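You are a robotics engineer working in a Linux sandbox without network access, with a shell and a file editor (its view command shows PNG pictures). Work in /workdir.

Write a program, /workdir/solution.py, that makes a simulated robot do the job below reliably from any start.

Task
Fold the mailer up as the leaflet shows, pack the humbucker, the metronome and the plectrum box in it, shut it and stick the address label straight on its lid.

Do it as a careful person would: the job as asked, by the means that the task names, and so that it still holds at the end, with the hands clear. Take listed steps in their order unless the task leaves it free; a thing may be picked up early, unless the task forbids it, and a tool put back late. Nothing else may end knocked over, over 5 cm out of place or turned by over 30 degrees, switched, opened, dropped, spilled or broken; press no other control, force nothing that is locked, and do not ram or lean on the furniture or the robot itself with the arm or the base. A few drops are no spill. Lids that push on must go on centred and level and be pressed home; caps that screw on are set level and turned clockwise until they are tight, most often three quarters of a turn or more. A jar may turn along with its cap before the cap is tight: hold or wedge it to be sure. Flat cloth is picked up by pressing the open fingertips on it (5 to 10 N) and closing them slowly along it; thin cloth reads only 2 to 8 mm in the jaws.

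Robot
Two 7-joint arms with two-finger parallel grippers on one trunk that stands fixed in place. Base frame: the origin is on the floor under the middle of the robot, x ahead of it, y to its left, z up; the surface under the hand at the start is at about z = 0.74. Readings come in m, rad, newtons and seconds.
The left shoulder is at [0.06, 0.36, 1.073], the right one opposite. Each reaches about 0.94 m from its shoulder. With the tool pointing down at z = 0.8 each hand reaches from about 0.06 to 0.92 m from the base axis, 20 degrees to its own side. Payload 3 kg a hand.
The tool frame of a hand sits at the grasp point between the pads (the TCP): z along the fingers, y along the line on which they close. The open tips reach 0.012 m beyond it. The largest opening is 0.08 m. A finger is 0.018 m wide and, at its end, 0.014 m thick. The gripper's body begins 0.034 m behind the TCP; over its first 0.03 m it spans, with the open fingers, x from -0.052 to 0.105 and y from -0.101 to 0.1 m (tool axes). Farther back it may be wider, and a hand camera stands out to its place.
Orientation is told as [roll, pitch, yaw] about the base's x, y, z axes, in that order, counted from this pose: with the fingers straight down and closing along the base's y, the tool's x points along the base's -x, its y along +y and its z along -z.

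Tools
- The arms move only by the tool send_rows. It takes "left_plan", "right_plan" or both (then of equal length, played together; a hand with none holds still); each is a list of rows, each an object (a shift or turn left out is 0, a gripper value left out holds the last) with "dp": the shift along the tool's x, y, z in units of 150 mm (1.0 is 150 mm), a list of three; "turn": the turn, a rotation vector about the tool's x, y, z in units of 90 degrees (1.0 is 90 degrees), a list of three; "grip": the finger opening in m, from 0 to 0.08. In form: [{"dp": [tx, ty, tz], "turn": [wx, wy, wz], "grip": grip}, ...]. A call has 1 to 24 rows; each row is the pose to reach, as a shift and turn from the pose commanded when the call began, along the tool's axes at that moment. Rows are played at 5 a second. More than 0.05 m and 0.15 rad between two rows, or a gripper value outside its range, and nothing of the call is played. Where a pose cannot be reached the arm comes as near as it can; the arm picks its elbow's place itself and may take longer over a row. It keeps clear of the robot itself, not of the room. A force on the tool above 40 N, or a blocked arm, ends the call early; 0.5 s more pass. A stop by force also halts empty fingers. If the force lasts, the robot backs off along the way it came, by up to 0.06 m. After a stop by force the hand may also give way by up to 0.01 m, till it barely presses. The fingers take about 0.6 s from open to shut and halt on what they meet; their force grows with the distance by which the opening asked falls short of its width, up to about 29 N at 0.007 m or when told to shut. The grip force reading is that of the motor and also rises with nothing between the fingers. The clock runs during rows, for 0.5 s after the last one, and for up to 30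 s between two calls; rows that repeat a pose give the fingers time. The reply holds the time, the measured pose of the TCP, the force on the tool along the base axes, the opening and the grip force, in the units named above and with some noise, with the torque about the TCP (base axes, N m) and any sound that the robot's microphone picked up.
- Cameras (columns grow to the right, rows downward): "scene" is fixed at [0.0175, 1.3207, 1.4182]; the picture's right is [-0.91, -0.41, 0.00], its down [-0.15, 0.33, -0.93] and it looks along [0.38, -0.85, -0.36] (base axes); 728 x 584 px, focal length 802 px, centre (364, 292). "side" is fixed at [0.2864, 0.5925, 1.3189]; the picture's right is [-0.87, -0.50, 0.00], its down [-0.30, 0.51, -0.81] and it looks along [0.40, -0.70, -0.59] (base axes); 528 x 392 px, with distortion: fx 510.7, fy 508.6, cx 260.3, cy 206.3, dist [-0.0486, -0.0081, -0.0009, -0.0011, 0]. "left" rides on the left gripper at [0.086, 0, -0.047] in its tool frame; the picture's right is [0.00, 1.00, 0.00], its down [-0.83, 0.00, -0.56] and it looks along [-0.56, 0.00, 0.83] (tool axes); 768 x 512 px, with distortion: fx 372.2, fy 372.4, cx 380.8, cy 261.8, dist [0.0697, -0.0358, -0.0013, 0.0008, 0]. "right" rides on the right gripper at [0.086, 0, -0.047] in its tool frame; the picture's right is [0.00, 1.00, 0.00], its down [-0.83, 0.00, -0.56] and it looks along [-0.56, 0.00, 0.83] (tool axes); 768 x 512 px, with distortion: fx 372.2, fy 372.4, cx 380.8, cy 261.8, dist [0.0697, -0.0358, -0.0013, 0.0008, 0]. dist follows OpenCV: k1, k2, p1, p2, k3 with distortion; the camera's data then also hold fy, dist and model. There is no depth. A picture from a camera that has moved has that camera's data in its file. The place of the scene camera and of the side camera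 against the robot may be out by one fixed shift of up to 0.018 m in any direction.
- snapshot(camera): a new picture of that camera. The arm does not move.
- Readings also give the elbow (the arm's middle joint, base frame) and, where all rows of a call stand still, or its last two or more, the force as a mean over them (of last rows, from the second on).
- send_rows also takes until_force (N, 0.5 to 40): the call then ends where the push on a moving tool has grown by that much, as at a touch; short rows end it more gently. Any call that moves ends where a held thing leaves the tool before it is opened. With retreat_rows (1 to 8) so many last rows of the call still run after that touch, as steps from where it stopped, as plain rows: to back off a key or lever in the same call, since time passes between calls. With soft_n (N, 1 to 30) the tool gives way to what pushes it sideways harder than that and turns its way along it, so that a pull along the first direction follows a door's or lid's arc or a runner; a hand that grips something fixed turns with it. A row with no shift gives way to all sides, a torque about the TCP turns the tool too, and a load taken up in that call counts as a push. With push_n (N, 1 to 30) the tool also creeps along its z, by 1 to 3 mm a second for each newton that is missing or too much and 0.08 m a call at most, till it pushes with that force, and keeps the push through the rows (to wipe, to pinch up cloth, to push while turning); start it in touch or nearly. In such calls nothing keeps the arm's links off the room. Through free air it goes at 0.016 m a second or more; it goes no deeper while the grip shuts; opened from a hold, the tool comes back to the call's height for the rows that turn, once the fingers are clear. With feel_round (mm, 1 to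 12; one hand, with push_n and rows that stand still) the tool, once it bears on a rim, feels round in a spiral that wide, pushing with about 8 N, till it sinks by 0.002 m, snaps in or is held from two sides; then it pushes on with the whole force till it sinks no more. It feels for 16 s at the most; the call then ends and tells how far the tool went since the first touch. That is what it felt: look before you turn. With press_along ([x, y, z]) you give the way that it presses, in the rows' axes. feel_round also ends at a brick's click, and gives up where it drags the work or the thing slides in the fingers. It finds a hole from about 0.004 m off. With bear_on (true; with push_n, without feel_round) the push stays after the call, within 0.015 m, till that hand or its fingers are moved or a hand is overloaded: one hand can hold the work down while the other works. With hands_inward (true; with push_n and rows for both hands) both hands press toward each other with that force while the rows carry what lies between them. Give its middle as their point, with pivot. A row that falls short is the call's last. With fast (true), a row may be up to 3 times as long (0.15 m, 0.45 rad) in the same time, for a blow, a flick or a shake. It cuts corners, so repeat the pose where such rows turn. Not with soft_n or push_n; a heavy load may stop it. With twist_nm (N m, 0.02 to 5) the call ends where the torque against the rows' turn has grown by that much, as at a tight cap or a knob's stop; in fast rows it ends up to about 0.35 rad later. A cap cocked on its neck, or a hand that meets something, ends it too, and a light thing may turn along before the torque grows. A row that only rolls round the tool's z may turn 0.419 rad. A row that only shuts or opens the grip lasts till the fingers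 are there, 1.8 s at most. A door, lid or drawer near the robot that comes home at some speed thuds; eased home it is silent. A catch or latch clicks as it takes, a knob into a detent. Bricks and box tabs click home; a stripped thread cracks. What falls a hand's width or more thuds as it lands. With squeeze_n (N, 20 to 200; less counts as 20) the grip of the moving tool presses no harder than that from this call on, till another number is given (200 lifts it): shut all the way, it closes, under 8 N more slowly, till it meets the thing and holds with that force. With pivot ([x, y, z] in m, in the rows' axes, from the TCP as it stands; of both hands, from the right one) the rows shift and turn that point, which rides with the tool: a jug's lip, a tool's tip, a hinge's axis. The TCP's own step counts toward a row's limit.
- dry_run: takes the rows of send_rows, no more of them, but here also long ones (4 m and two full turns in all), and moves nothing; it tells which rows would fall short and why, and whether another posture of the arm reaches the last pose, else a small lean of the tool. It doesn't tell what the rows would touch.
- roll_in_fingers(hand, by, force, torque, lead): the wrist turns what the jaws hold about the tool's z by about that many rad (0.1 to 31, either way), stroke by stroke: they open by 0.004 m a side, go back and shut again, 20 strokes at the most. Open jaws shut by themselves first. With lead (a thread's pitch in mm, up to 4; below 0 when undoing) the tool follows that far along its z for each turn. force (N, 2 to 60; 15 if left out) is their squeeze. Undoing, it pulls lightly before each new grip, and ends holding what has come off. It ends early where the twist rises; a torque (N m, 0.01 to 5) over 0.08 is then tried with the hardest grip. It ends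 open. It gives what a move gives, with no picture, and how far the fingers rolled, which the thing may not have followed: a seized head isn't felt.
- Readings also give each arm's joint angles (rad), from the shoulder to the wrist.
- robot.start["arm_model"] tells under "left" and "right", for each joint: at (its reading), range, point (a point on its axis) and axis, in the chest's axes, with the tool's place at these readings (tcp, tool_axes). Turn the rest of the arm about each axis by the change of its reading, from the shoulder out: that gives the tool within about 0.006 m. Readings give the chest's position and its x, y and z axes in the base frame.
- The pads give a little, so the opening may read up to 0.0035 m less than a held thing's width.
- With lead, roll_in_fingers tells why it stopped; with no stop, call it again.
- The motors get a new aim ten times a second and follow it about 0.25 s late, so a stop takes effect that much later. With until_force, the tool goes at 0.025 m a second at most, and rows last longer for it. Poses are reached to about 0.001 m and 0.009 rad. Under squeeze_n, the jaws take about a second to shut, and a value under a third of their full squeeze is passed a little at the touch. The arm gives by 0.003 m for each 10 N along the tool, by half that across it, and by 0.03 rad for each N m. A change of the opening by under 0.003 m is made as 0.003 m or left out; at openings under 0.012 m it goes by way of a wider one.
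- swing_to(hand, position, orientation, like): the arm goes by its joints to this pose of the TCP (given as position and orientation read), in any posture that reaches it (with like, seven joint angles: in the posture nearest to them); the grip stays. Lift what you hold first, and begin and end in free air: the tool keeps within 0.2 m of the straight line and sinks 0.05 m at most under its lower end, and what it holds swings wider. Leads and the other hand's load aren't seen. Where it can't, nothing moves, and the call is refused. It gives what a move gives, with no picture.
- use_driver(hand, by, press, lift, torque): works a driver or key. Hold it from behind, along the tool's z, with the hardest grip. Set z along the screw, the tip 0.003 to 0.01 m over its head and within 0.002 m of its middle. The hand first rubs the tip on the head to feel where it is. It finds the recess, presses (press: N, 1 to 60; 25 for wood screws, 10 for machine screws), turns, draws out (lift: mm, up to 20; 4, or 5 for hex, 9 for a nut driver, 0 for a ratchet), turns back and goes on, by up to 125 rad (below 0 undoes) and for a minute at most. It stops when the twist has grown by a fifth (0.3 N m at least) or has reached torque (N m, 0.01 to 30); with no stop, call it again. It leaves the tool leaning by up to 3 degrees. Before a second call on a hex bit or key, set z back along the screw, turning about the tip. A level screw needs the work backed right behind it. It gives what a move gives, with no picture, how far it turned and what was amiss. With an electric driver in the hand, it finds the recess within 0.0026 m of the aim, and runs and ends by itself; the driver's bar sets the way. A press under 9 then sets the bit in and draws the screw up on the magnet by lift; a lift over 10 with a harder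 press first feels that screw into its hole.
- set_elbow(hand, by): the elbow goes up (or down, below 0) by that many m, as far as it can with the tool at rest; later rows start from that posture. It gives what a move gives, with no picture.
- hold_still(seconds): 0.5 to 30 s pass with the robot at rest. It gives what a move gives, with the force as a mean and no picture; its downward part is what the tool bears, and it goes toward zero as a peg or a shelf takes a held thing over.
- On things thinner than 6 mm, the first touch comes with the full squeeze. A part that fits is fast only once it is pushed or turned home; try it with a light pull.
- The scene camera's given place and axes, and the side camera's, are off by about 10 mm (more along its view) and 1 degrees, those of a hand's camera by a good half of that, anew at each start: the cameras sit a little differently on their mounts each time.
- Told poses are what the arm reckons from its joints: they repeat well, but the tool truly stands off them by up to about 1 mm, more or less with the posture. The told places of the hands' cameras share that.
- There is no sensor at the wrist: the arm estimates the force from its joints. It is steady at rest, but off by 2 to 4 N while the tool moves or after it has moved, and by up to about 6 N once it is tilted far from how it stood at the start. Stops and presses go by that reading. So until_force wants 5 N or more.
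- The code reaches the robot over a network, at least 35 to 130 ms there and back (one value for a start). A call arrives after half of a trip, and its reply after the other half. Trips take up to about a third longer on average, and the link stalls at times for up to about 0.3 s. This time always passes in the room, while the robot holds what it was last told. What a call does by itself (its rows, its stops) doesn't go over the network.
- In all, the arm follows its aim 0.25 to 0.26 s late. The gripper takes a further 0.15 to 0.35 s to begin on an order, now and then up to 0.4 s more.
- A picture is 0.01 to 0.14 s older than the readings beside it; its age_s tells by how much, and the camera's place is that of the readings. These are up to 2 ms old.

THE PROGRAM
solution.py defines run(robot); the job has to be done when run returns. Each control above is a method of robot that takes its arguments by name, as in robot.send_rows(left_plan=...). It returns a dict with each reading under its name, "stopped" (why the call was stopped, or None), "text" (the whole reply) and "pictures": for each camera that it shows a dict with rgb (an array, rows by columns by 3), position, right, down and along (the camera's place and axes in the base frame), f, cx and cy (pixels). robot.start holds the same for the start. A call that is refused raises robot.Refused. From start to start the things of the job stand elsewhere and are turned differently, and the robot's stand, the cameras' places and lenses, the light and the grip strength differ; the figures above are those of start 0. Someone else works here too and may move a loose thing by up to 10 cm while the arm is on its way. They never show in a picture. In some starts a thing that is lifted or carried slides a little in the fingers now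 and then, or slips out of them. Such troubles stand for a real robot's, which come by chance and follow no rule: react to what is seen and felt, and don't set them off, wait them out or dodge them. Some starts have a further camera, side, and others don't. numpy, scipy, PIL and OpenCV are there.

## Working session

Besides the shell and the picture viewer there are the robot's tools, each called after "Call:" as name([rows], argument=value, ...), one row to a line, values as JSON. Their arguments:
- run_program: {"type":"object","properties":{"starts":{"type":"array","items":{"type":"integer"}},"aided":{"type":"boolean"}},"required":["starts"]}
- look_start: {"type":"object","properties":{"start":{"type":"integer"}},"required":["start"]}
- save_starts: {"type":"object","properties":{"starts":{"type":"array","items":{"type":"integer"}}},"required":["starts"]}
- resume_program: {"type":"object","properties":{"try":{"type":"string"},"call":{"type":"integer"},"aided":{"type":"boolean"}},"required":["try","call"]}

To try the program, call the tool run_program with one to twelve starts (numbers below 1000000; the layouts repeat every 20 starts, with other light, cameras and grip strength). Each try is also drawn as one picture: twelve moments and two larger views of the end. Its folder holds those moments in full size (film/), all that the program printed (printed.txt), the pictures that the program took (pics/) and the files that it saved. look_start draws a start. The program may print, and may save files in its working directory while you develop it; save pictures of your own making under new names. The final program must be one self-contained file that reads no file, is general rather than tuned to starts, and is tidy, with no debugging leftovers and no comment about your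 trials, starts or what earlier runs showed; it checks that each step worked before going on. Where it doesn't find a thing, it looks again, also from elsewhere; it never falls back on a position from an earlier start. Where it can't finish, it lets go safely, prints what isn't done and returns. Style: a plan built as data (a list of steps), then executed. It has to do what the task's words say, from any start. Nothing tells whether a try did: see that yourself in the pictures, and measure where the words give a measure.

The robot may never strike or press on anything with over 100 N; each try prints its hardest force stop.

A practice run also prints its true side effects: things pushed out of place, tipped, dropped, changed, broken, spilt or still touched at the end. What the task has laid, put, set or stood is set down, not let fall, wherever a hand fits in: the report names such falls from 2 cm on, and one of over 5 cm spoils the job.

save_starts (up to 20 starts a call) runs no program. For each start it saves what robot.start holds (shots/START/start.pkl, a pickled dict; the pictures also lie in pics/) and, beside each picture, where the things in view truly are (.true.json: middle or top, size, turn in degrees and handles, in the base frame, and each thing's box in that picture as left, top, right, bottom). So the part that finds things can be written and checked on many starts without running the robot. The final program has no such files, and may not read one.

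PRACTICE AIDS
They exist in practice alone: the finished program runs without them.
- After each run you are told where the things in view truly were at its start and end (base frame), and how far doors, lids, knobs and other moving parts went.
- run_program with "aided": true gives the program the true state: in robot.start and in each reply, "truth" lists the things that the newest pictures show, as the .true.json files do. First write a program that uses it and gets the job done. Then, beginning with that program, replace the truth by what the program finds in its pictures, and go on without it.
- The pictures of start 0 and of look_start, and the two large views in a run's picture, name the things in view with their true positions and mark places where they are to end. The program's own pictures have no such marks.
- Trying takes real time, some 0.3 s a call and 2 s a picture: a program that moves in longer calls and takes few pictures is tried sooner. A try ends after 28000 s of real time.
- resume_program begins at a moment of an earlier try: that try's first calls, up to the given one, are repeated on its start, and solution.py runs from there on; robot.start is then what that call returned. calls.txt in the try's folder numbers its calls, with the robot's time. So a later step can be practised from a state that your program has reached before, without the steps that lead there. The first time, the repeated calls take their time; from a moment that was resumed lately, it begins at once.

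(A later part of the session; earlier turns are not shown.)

View /workdir/v/a.png

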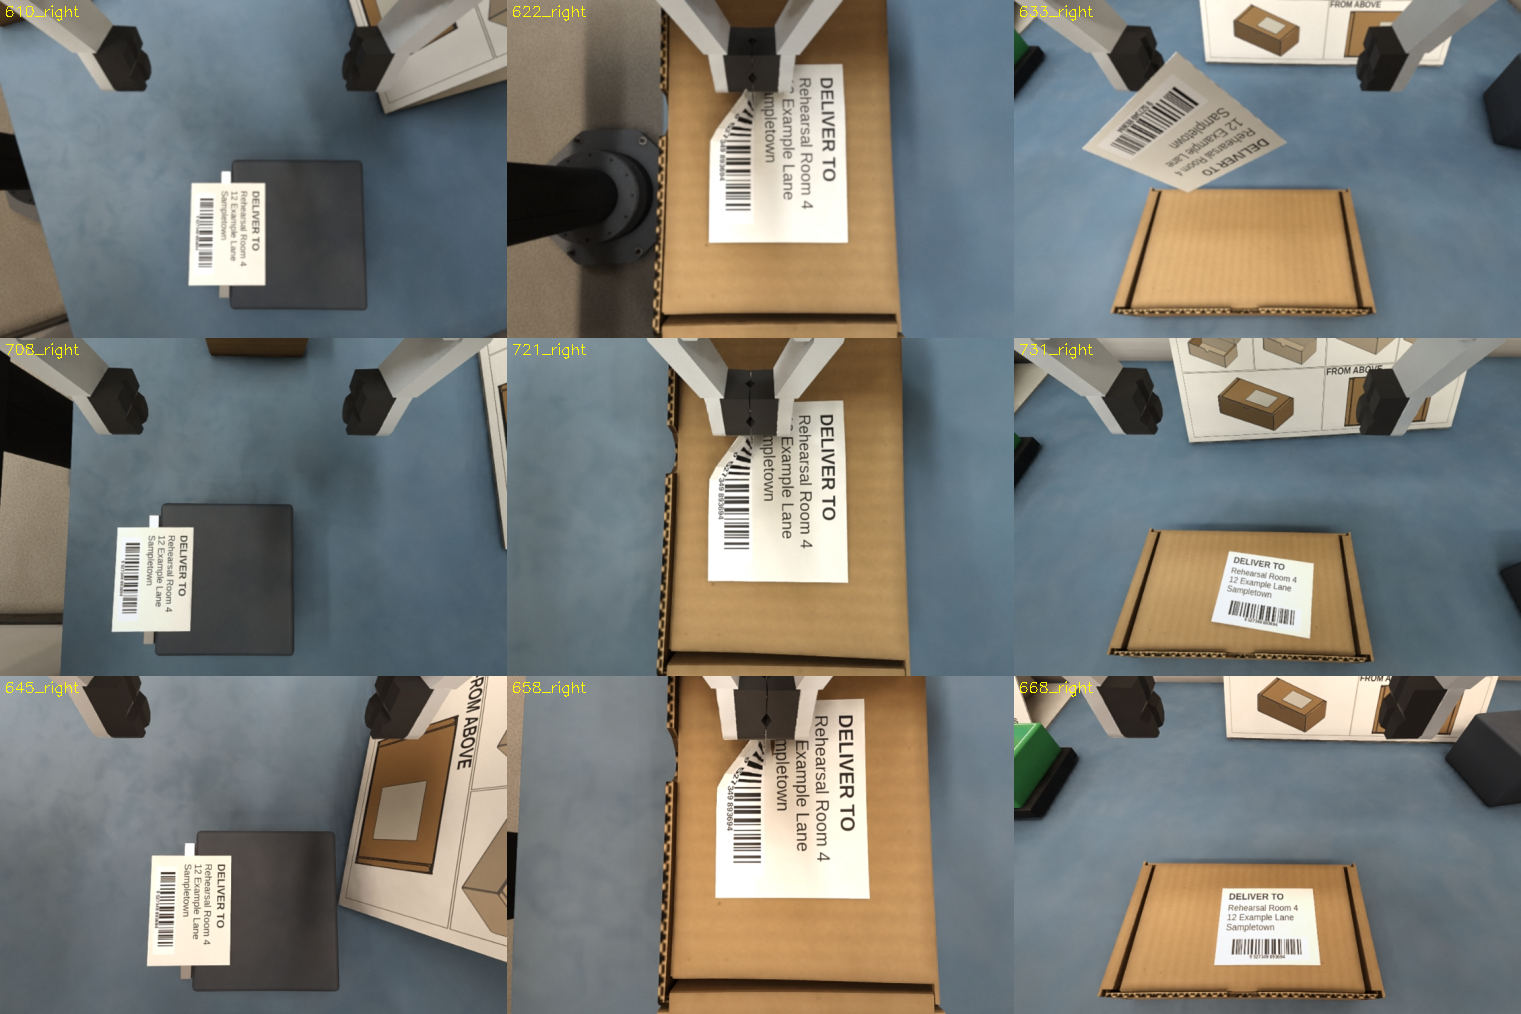

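```bash
cd /workdir && wc -l src/*.py && cat src/i_label.py && cat src/j_plan.py && cat src/x_dev.py
```

```text
  109 src/a_geometry.py
  181 src/b_arms.py
   97 src/c_model.py
  274 src/d_eyes.py
  104 src/e_job.py
  384 src/f_bench.py
  324 src/g_fold.py
  196 src/h_pack.py
  114 src/i_label.py
   69 src/j_plan.py
   16 src/x_click.py
   78 src/x_dev.py
   27 src/x_slip.py
   10 src/x_survey.py
 1983 total
# ---------------------------------------------------------------- the label

GRIPPED = -31                   # where along the label's free edge the fingers take it
STICK_AT = (17, -4)             # where the label is laid on the lid; let go, it springs a little towards the hinge


def on_label(label, bend, angle, grip=0, gap=0, back=0, pitch=None):
    """The lower pad under the label's free part, which rises at that angle from its bend (v, z).

    The hand also leans in sideways, which keeps the wrist away from the shoulder.
    """
    edge = (GRIPPED, *(bend + 20 * unit(180 - angle) - (gap, 0)))
    pose = label.at(edge, 0, 90 - (pitch or angle), -90, y=grip / 2, back=back - 12, grip=grip)
    return swivel(pose, label.point(*edge), pose.R[:, 1], 30)


def beside_feeder(feeder, height, grip):
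    pose = on_label(feeder, (0, height), 90, grip)
    return pose._replace(p=vec(max(pose.p[0], 500), pose.p[1] + 60, pose.p[2]))


def sight_label(job):
    job.arms.swing("right", beside_feeder(Frame(*job.label), 170, 80), "lean in")
    for height, reach in ((170, 130), (270, 200)):
        job.arms.go("right", beside_feeder(Frame(*job.label), height, 80))
        job.arms.wait(0.5)
        place = find_feeder([job.view("right")], job.label, (reach, reach, 45))
        if place is not None:
            job.label = place
            return Frame(*place)
    raise Trouble("the label is not in sight")


def peel_label(job):
    """Bend the label's free part up with one pad, pinch it, and roll the label off the feeder."""
    arms, feeder = job.arms, sight_label(job)

    def bent(angle, grip=80, gap=0, back=0):    # any steeper than 72, and the open upper finger would meet the feeder
        return on_label(feeder, (-10, FEEDER_TOP - 0.5), angle, grip, gap, back, max(angle, 72))

    arms.go("right", beside_feeder(feeder, 130, 80), bent(-20, 80, 5, 35), bent(-20, 80, 5))
    arms.go("right", *map(bent, np.linspace(0, 72, 10)), step=4)
    arms.go("right", *[bent(np.interp(grip, (0, 50), (90, 72)), grip) for grip in (*range(75, 10, -5), 0, 0, 0, 0)])
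    rolled = [swivel(bent(90, 0), feeder.point(-13, 0, FEEDER_TOP), feeder.axes[:, 1], angle) for angle in range(2, 22, 2)]
    arms.go("right", *rolled, raised(rolled[-1], 8), step=2.5)
    arms.go("right", on_label(feeder, (15, FEEDER_TOP + 50), 90), step=5)
    arms.go("right", beside_feeder(feeder, 170, 0))


def label_in_hand(job, spot):
    """Where the label lies that the right hand holds with its far part flat on the lid."""
    job.arms.wait(0.5)
    solid = prism(oblong(-40, 40, -10, 30), TOP, TOP + 0.5)
    place, share = fit([job.view("right")], lambda place: [placed(solid, *place)], (spot.x, spot.y, spot.yaw),
                       (10, 10, 15), "white", "not white", (45, 24, 12, 6, 4))
    if share < 0.3:
        raise Trouble("the label is not in the fingers")
    return place


def lay_label(job):
    """Lay the label's far part flat on the lid, press it on with the upper finger, and draw the lower one away."""
    arms, box = job.arms, job.box()
    target = spot = Frame(*box.point(*STICK_AT, 0)[:2], box.yaw)

    def laying(slope, pitch, grip=0):
        return on_label(spot, (30, TOP + 1) + 40 * unit(180 - slope), pitch, grip)

    arms.travel("left", job.box(-1).at((380, 0, 280), 0, grip=80))
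    arms.go("right", raised(laying(45, 90), 90))
    for last in (False, False, True):
        way = [raised(laying(45, 45), 25), *[laying(slope, 90 - slope) for slope in range(45, -1, -5)]]
        arms.go("right", *way, step=6)
        x, y, yaw = label_in_hand(job, spot) - (spot.x, spot.y, spot.yaw)
        spot_wanted = Frame(*(target.origin - spin(-yaw) @ (x, y, 0))[:2], target.yaw - yaw)
        if last or abs(spot_wanted.yaw - spot.yaw) < 2.5 and np.linalg.norm(spot_wanted.origin - spot.origin) < 6:
            break
        arms.go("right", *way[::-1], step=6)
        spot = spot_wanted
    arms.go("right", *[laying(0, 90, grip) for grip in (4, 8, 12, 16, 20, 20)])
    arms.go("right", *[laying(0, pitch, 20) for pitch in (92, 94, 96, 98, 100, 102, 104, 106, 106, 106)])
    pressed = arms.aim["right"]
    arms.go("right", *[Pose(pressed.p + pressed.R[:, 1] * (grip - 20) / 2, pressed.R, grip) for grip in range(24, 60, 4)])
    arms.go("right", raised(arms.aim["right"], 20), step=4)
    arms.go("right", raised(arms.aim["right"], 110))


def find_label_on_lid(job):
    views = job.views_from({"right": in_box(job.box(), 17, 20, 210, 80)})
    return find_label(views, job.place, (60, 30, 45), TOP)


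def press_label(job):
    """Dab the whole label down with the shut fingertips, and see that it lies straight."""
    arms, place = job.arms, find_label_on_lid(job)
    if place is None:
        raise Trouble("the label is not on the lid")
    label = Frame(*place)
    arms.go("right", in_box(label, 0, 20, TOP + 60, 0))
    for v in (20, 0, -20):
        for u in (0, -26, 26):
            arms.go("right", in_box(label, u, v, TOP + 12), in_box(label, u, v, TOP + 2))
            arms.go("right", in_box(label, u, v, TOP - 5), step=2, until_force=9)
            arms.go("right", in_box(label, u, v, TOP + 12))
    place = find_label_on_lid(job)
    job.labelled = place is not None and abs(wrap(place[2] - job.place[2], 180)) < 5
    arms.go("right", station(job.box()))


def stick_label(job):
    peel_label(job)
    lay_label(job)


# ---------------------------------------------------------------- the plan

# What the step is for, how it is done, the creases that it changes, and how to tell that it worked.
Step = namedtuple("Step", "aim action arguments creases done")


def stands(crease, angle):
    return lambda job: job.angles.get(crease, 0) >= angle


PLAN = [
    Step("find the things", survey, (), None, lambda job: bool(job.sites)),
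    Step("make room", make_room, (), None, room_is_made),
    Step("lay out the blank", lay_out_blank, (), None, blank_is_laid_out),
    Step("raise the back wall", raise_back_wall, (), ["back wall"], stands("back wall", 22)),
    Step("fold the front wall", fold_front_wall, (), ["floor", "front wall"], stands("front wall", 68)),
    Step("fold the back wall", fold_back_wall, (), ["back wall"], stands("back wall", 70)),
    Step("bring the mailer within reach", push_away, (), None, within_reach),
    Step("fold and lock the left end", fold_end, (-1,), side_wall("left"), partial(is_locked, hand="left")),
    Step("fold and lock the right end", fold_end, (1,), side_wall("right"), partial(is_locked, hand="right")),
    *[Step("pack the " + name, pack, (name,), ["lid"], partial(is_packed, name=name)) for name in BERTHS],
    Step("fold the lid's left wing", fold_wing, (-1,), ["lid", "left lid wing"], stands("left lid wing", 70)),
    Step("fold the lid's right wing", fold_wing, (1,), ["lid", "right lid wing"], stands("right lid wing", 70)),
    Step("crease the tuck flap", crease_tuck_flap, (), ["lid", "tuck flap"], stands("tuck flap", 16)),
    Step("fold the tuck flap", fold_tuck_flap, (), ["lid", "tuck flap"], stands("tuck flap", 38)),
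    Step("shut the lid", shut_lid, (), ["lid", "tuck flap"], stands("lid", 84)),
    Step("lay the label on the lid", stick_label, (), None, lambda job: find_label_on_lid(job) is not None),
    Step("press the label on straight", press_label, (), None, lambda job: job.labelled),
]


def guarded(job, aim, action, *arguments):
    """What the action gives. When it runs into trouble, the hands let go and back off."""
    try:
        return action(job, *arguments)
    except Trouble as trouble:
        print(f"Trouble while trying to {aim}: {trouble}")
        job.back_off()
        return None


def check(job, step):
    if step.creases is not None:
        job.look(*step.creases)
    return bool(step.done(job))


def carry_out(job, step):
    """Try a step up to three times, for as long as its outcome can be seen. Tells whether it worked."""
    for _ in range(3):
        guarded(job, step.aim, step.action, *step.arguments)
        for _ in range(2):
            done = guarded(job, "see the outcome", check, step)
            if done is not None:
                break
        if done is not False:
            return bool(done)
    return False


def run(robot):
    job, steps = Job(robot), list(PLAN)
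    while steps and carry_out(job, steps[0]):
        del steps[0]
    if steps:
        job.back_off()
        print("Not done: " + ", ".join(step.aim for step in steps))
    else:
        print("The mailer is packed, shut and labelled.")

# ================= development hooks
import pickle, time, os, traceback
np.set_printoptions(precision=1, suppress=True, linewidth=200)
CANDIDATES = [("063_start1", 10), ("063_start5", 5)]   # (folder, step)
RESUME = None
LAST = 99
TRUTH = {}; CALLS = [0]; LOG = []
_call = Arms.call
def call(self, control, **a):
    CALLS[0] += 1
    reply = _call(self, control, **a)
    for t in reply.get("truth") or []: TRUTH[t["name"]] = t
    note = reply["stopped"] or ""
    if "click" in reply["text"] or "thud" in reply["text"]: note += " " + re.search(r"heard.*", reply["text"]).group(0)
    if "out of reach" in reply["text"]: note += " " + " / ".join(l for l in reply["text"].split("\n") if "reach" in l)[:400]
    who = "/".join(f.name for f in traceback.extract_stack()[:-1] if f.name not in ("_run_module_as_main", "_run_code", "both", "go", "run", "carry_out", "guarded", "check", "<module>", "<lambda>"))[-60:]
    if note and "as much as" not in note: print(f"   [{CALLS[0]}] {who}: {note}")
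    r = self.reading
    with open("trace.txt", "a") as f:
        f.write(f"{CALLS[0]} {control} {who} t={r['time']} " + " ".join(f"{h[0].upper()} p{vec(*r[h+'_position'])*1000} F{vec(*r[h+'_ft_force'])} w{r[h+'_gripper_width']*1000:.1f} q{np.round(r[h+'_joint angles'],2).tolist()}" for h in HANDS) + f" {note}\n")
    return reply
Arms.call = call
def tp(name):
    t = TRUTH.get(name); return None if t is None else vec(t["centre"][0]*1000, t["centre"][1]*1000, t.get("yaw", 0))
short = lambda k: "".join(w[0] for w in k.split())
def report(job):
    if job.place is None: return
    m = tp("mailer"); s = f"   mailer {job.place}" + (f" err {job.place - m}" if m is not None else "")
    s += " " + " ".join(f"{short(k)}{v:.0f}/{TRUTH.get('mailer ' + k, {}).get('now', float('nan')):.0f}" for k, v in job.angles.items())
    print(s + " | " + " ".join(f"{short(k[7:])}/{t['now']:.0f}" for k, t in TRUTH.items() if k[:7] == "mailer " and k[7:] not in job.angles and t.get("now", 0) > 3))
def report_items(job):
    print("   " + " ".join(f"{k[:4]} {p} true {tp(k)}" for k, p in [*job.items.items(), ("address label", job.label)]))
_label_in_hand = label_in_hand
def label_in_hand(job, spot):
    try: out = _label_in_hand(job, spot); print("   label in hand", out, "meant", vec(spot.x, spot.y, spot.yaw)); return out
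    finally: print("   true label", {k: v for k, v in TRUTH.get("address label", {}).items() if k in ("centre", "yaw", "tilt", "foot_top_z")})
_find_label_on_lid = find_label_on_lid
def find_label_on_lid(job):
    out = _find_label_on_lid(job); print("   label on lid", out, {k: v for k, v in TRUTH.get("address label", {}).items() if k in ("centre", "yaw", "tilt", "foot_top_z")}); return out
_fit_mailer = fit_mailer
def fit_mailer(*a):
    out = _fit_mailer(*a); print(f"   share {out[2]:.2f}") if out[2] < .86 else 0; return out
_carry_out = carry_out
def carry_out(job, step):
    i = next(i for i, s in enumerate(PLAN) if s is step)
    if RESUME and i < RESUME[1] or i > LAST: return i <= LAST
    if RESUME and i == RESUME[1]:
        state, CALLS[0] = pickle.load(open(f"/workdir/runs/{RESUME[0]}/state{i}.pkl", "rb"))
        for k, v in state.items():
            if k == "cameras": v = {h: Camera.__new__(Camera) for h in v}; [v[h].__dict__.update(state[k][h]) for h in v]
            if k in ("room", "bulky") and v is not None: v = Room(v)
            setattr(job, k, v)
        CALLS[0] += 1
    state = {k: v for k, v in job.__dict__.items() if k != "arms"}
    state.update(cameras={h: c.__dict__ for h, c in job.cameras.items()}, room=job.room and job.room.blocked, bulky=job.bulky and job.bulky.blocked)
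    pickle.dump((state, CALLS[0]), open(f"state{i}.pkl", "wb"))
    print(f"== {i} {step.aim} (call {CALLS[0]}, t {job.arms.reading['time']:.0f})")
    try:
        return _carry_out(job, step)
    finally:
        report(job)
        if step.action in (survey, make_room, pack, stick_label, press_label): report_items(job)
        if step.action is survey: print("   edge", job.edge, job.sites, [c.error for c in job.cameras.values()])
_run = run
def run(robot):
    global RESUME
    if robot.start["time"] > 1:
        def off(c):
            n = pickle.load(open(f"/workdir/runs/{c[0]}/state{c[1]}.pkl", "rb"))[1]
            line = next(l for l in open(f"/workdir/runs/{c[0]}/trace.txt") if l.startswith(f"{n} "))
            return abs(float(re.search(r"t=([\d.]+)", line).group(1)) - robot.start["time"])
        RESUME = min(CANDIDATES, key=off); print("resuming", RESUME, off(RESUME))
        model = pickle.load(open("/workdir/shots/1/start.pkl", "rb"))["arm_model"]
        fresh = robot.hold_still(seconds=0.5); robot.start.update(fresh, arm_model=model)
    try: _run(robot)
    except Exception: print(traceback.format_exc())
    print(" " * 3000)
```

```bash
cd /workdir && cat src/a_geometry.py src/b_arms.py
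```

```text
"""Fold a roll-end mailer, pack three things in it, shut it and label it.

Lengths are in mm and angles in degrees, except where they go to or come from the robot.
The mailer's frame has its origin under the middle of its floor: u runs along the front wall
(to the right, seen from the front), v towards the lid and z up.
"""
import itertools
import math
import re
from collections import namedtuple
from contextlib import contextmanager, suppress
from functools import partial

import cv2
import numpy as np
from scipy.optimize import least_squares
from scipy.spatial.transform import Rotation

HANDS = ("left", "right")
TABLE_Z = 740.0
TIP = 12.0                      # how far the fingertips reach beyond the TCP
DOWN = np.diag([-1.0, 1.0, -1.0])

Pose = namedtuple("Pose", "p R grip", defaults=(None,))


class Trouble(Exception):
    """A step did not go as it should."""


# ---------------------------------------------------------------- geometry

def vec(*values):
    return np.array(values, float)


def unit(angle):
    return vec(math.cos(math.radians(angle)), math.sin(math.radians(angle)))


def bearing(d):
    return math.degrees(math.atan2(d[1], d[0]))


def wrap(angle, period=360):
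    return (angle + period / 2) % period - period / 2


def turn(axis, angle=1.0):
    """Rotation by angle about axis, whose length scales the angle."""
    return cv2.Rodrigues(np.asarray(axis, float) * math.radians(angle))[0]


def spin(angle):
    return turn((0, 0, 1), angle)


def rotvec(R):
    return Rotation.from_matrix(R).as_rotvec()


def blend(table, x):
    """Interpolate the columns of a table at the value x of its first one."""
    table = np.array(table, float)
    return [np.interp(x, table[:, 0], column) for column in table[:, 1:].T]


def swivel(pose, centre, axis, angle):
    Q = turn(axis, angle)
    return Pose(centre + Q @ (pose.p - centre), Q @ pose.R, pose.grip)


def raised(pose, height):
    return pose._replace(p=pose.p + vec(0, 0, height))


class Frame:
    """A place on the table. With side -1 it is mirrored: u then counts to the left."""

    def __init__(self, x, y, yaw, side=1):
        self.x, self.y, self.yaw, self.side = x, y, yaw, side
        self.origin, self.axes = vec(x, y, TABLE_Z), spin(yaw)
        self.hand, self.other = HANDS[::-side]

    def seen_from(self, side):
        return Frame(self.x, self.y, self.yaw, side)

    def point(self, u, v, z):
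        return self.origin + self.axes @ vec(self.side * u, v, z)

    def local(self, p):
        return (np.asarray(p) - self.origin) @ self.axes * (self.side, 1, 1)

    def at(self, point, camera, lean=0, to=0, x=0, y=0, back=0, grip=None):
        """The pose that puts a point of the fingertips' plane (x, y in the tool) on point.

        The camera's side of the hand faces the bearing camera, the hand leans by lean towards
        the bearing to, and it is drawn back along its fingers by back.
        """
        if self.side < 0:
            camera, to = 180 - camera, 180 - to
        R = self.axes @ turn((*unit(to + 90), 0), lean) @ spin(camera + 180) @ DOWN
        return Pose(self.point(*point) - R @ vec(x, self.side * y, TIP + back), R, grip)


def robot_frame(side):
    """The robot's own place, as a frame: u counts out to that side and v ahead."""
    return Frame(0, 0, -90, side)


# ---------------------------------------------------------------- arms

# Arm postures: joint angles of an arm that points straight ahead with its hand unturned.
POSTURES = {
    "upright": (0.3, 0.4, -0.3, 2.3, 0.0, 0.8, 0.0),
    "lean back": (-0.6, 0.4, 0.6, 2.6, -1.9, 0.55, 1.9),
    "lean in": (0.0, 0.4, 0.0, 2.5, -1.6, 0.6, 1.6),
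    "lean out": (0.9, 0.5, -0.7, 2.4, 1.7, 0.4, -1.7),
}
SHOULDER = vec(60, -360, 1073)


def split(R, hand):
    """An orientation as a lean vector and a heading within the wrist's range, in rad."""
    up = -R[:, 2]
    axis = vec(-up[1], up[0], 0)
    size = np.linalg.norm(axis)
    lean = axis * math.atan2(size, up[2]) / max(size, 1e-9)
    level = cv2.Rodrigues(-lean)[0] @ R @ DOWN
    side = 1 if hand == "right" else -1
    heading = (side * math.atan2(level[1, 0], level[0, 0]) + 2.2) % (2 * math.pi) - 2.2
    return np.append(lean, side * heading)


def join(parts):
    return cv2.Rodrigues(parts[:3])[0] @ spin(math.degrees(parts[3])) @ DOWN


def skeleton(model, angles):
    """The tool's pose and the places of the joints, in the chest's frame (m), at these joint angles."""
    R, shift, joints = np.eye(3), np.zeros(3), []
    for at, point, axis, angle in zip(model["at"], model["point"], model["axis"], angles):
        joints.append(R @ point + shift)
        Q = turn(R @ axis, math.degrees(angle - at))
        R, shift = Q @ R, Q @ (shift - joints[-1]) + joints[-1]
    return Pose(R @ model["tcp"] + shift, R @ np.transpose(model["tool_axes"])), np.array(joints)


class Arms:
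    """Moves the hands through poses given in the base frame."""

    def __init__(self, robot):
        self.robot, self.reading, self.clicked = robot, robot.start, False
        self.aim = {hand: self.pose(hand) for hand in HANDS}

    def call(self, control, **arguments):
        try:
            reply = getattr(self.robot, control)(**arguments)
        except self.robot.Refused as refusal:
            raise Trouble(f"{control} was refused: {refusal}") from None
        if "left_position" in reply:
            self.reading = reply
        self.clicked |= "click" in reply["text"]
        return reply

    def pose(self, hand):
        R = Rotation.from_euler("xyz", self.reading[hand + "_orientation"]).as_matrix()
        return Pose(vec(*self.reading[hand + "_position"]) * 1000, R @ DOWN)

    def force(self, hand):
        return vec(*self.reading[hand + "_ft_force"])

    def opening(self, hand):
        return self.reading[hand + "_gripper_width"] * 1000

    def sync(self, *hands):
        self.aim.update({hand: self.pose(hand) for hand in hands})

    def wait(self, seconds):
        self.call("hold_still", seconds=seconds)

    def rows(self, paths, step):
        """Cut the paths into rows of equal number that the arms can play."""
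        rows = {hand: [] for hand in paths}
        last = {hand: self.aim[hand] for hand in paths}
        for i in range(max(map(len, paths.values()))):
            goal = {hand: path[min(i, len(path) - 1)] for hand, path in paths.items()}
            start = {hand: split(last[hand].R, hand) for hand in paths}
            change = {hand: split(goal[hand].R, hand) - start[hand] for hand in paths}
            count = math.ceil(max(
                max(np.linalg.norm(goal[hand].p - last[hand].p) / step,
                    np.linalg.norm(change[hand]) / 0.12,
                    np.linalg.norm(rotvec(last[hand].R.T @ goal[hand].R)) / 0.12)
                for hand in paths) - 1e-6)
            for t in np.linspace(0, 1, max(count, 1) + 1)[1:]:
                for hand in paths:
                    p = last[hand].p + (goal[hand].p - last[hand].p) * t
                    rows[hand].append(Pose(p, join(start[hand] + change[hand] * t), goal[hand].grip))
            last = goal
        return rows

    def plan(self, hand, poses):
        p, R, _ = self.aim[hand]
        plan = []
        for pose in poses:
            row = {"dp": (R.T @ (pose.p - p) / 150).tolist(),
                   "turn": (rotvec(R.T @ pose.R) / (math.pi / 2)).tolist()}
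            if pose.grip is not None:
                row["grip"] = float(np.clip(pose.grip, 0, 80)) / 1000
            plan.append(row)
        return plan

    def both(self, paths, step=30, **options):
        """Play a path for each hand named. Tells whether a touch that was asked for ended it."""
        rows = self.rows(paths, step)
        while any(rows.values()):
            plans = {hand + "_plan": self.plan(hand, poses[:24]) for hand, poses in rows.items()}
            reply = self.call("send_rows", **plans, **options)
            stopped = reply["stopped"] or ""
            if "left the tool" in stopped:
                done = int(re.search(r"row (\d+)", reply["text"]).group(1)) - 1
                count = len(next(iter(rows.values())))
                rows = {hand: rows.get(hand, [self.aim[hand]] * count)[done:] for hand in HANDS}
                self.sync(*HANDS)
                rows = self.rows(rows, step)
                continue
            for hand, poses in rows.items():
                self.aim[hand] = poses[:24][-1]._replace(grip=None)
                del poses[:24]
            if stopped or "out of reach" in reply["text"]:
                self.sync(*paths)
                if "as much as was asked" in stopped:
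                    return True
                raise Trouble(stopped or "a pose is out of reach")
        return False

    def go(self, hand, *poses, **options):
        return self.both({hand: poses}, **options)

    def grip(self, hand, opening):
        self.go(hand, self.aim[hand]._replace(grip=opening))

    def pinch(self, hand, card):
        self.grip(hand, 0)
        if not 1.2 < self.opening(hand) < 5:
            raise Trouble(card + " is not in the fingers")

    def joints_for(self, hand, pose, posture):
        """Joint angles like the posture's that reach the pose, off their limits and with the elbow kept in."""
        model, side = self.robot.start["arm_model"][hand], 1 if hand == "right" else -1
        low, high = np.transpose(model["range"])
        azimuth = math.radians(bearing(pose.p[:2] * (1, side) - SHOULDER[:2]))
        like = POSTURES[posture] + vec(azimuth, 0, 0, 0, 0, 0, azimuth - side * split(pose.R, hand)[3])

        def misfit(angles):
            tool, joints = skeleton(model, angles)
            return np.hstack([300 * (tool.p - (pose.p - (0, 0, SHOULDER[2])) / 1000), 100 * rotvec(tool.R @ pose.R.T),
                              2 * np.maximum(0.35 - np.minimum(angles - low, high - angles), 0),
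                              30 * np.maximum(-0.39 - side * joints[2:4, 1], 0), 0.3 * (angles - like)])

        return least_squares(misfit, np.clip(like, low + 0.1, high - 0.1), bounds=(low, high), max_nfev=40).x

    def swing(self, hand, pose, posture="upright"):
        """Go to a pose in free air by the joints, to end in the posture named."""
        like = self.joints_for(hand, pose, posture)
        other = HANDS[hand == "left"]
        for _ in range(3):
            stopped = self.call("swing_to", hand=hand, position=(pose.p / 1000).tolist(), like=like.tolist(),
                                orientation=Rotation.from_matrix(pose.R @ DOWN).as_euler("xyz").tolist())["stopped"]
            if not stopped:
                break
            aim = self.aim[other]
            self.sync(*HANDS)
            if "left the tool" not in stopped:
                raise Trouble(stopped)
            self.go(other, aim)
        self.wait(0.5)
        self.sync(hand)
        self.go(hand, pose)

    def travel(self, hand, pose):
        """Go to a pose high over the bench. Rows let the elbow wander, so wide turns are swung."""
        if np.linalg.norm(rotvec(self.aim[hand].R.T @ pose.R)) < 0.5:
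            self.go(hand, pose, step=45)
            off = self.reading[hand + "_joint angles"] - self.joints_for(hand, pose, "upright")
            if self.reading[hand + "_elbow"][1] > -0.4 and np.abs(off).max() < 0.8:
                return
        self.swing(hand, pose)
```

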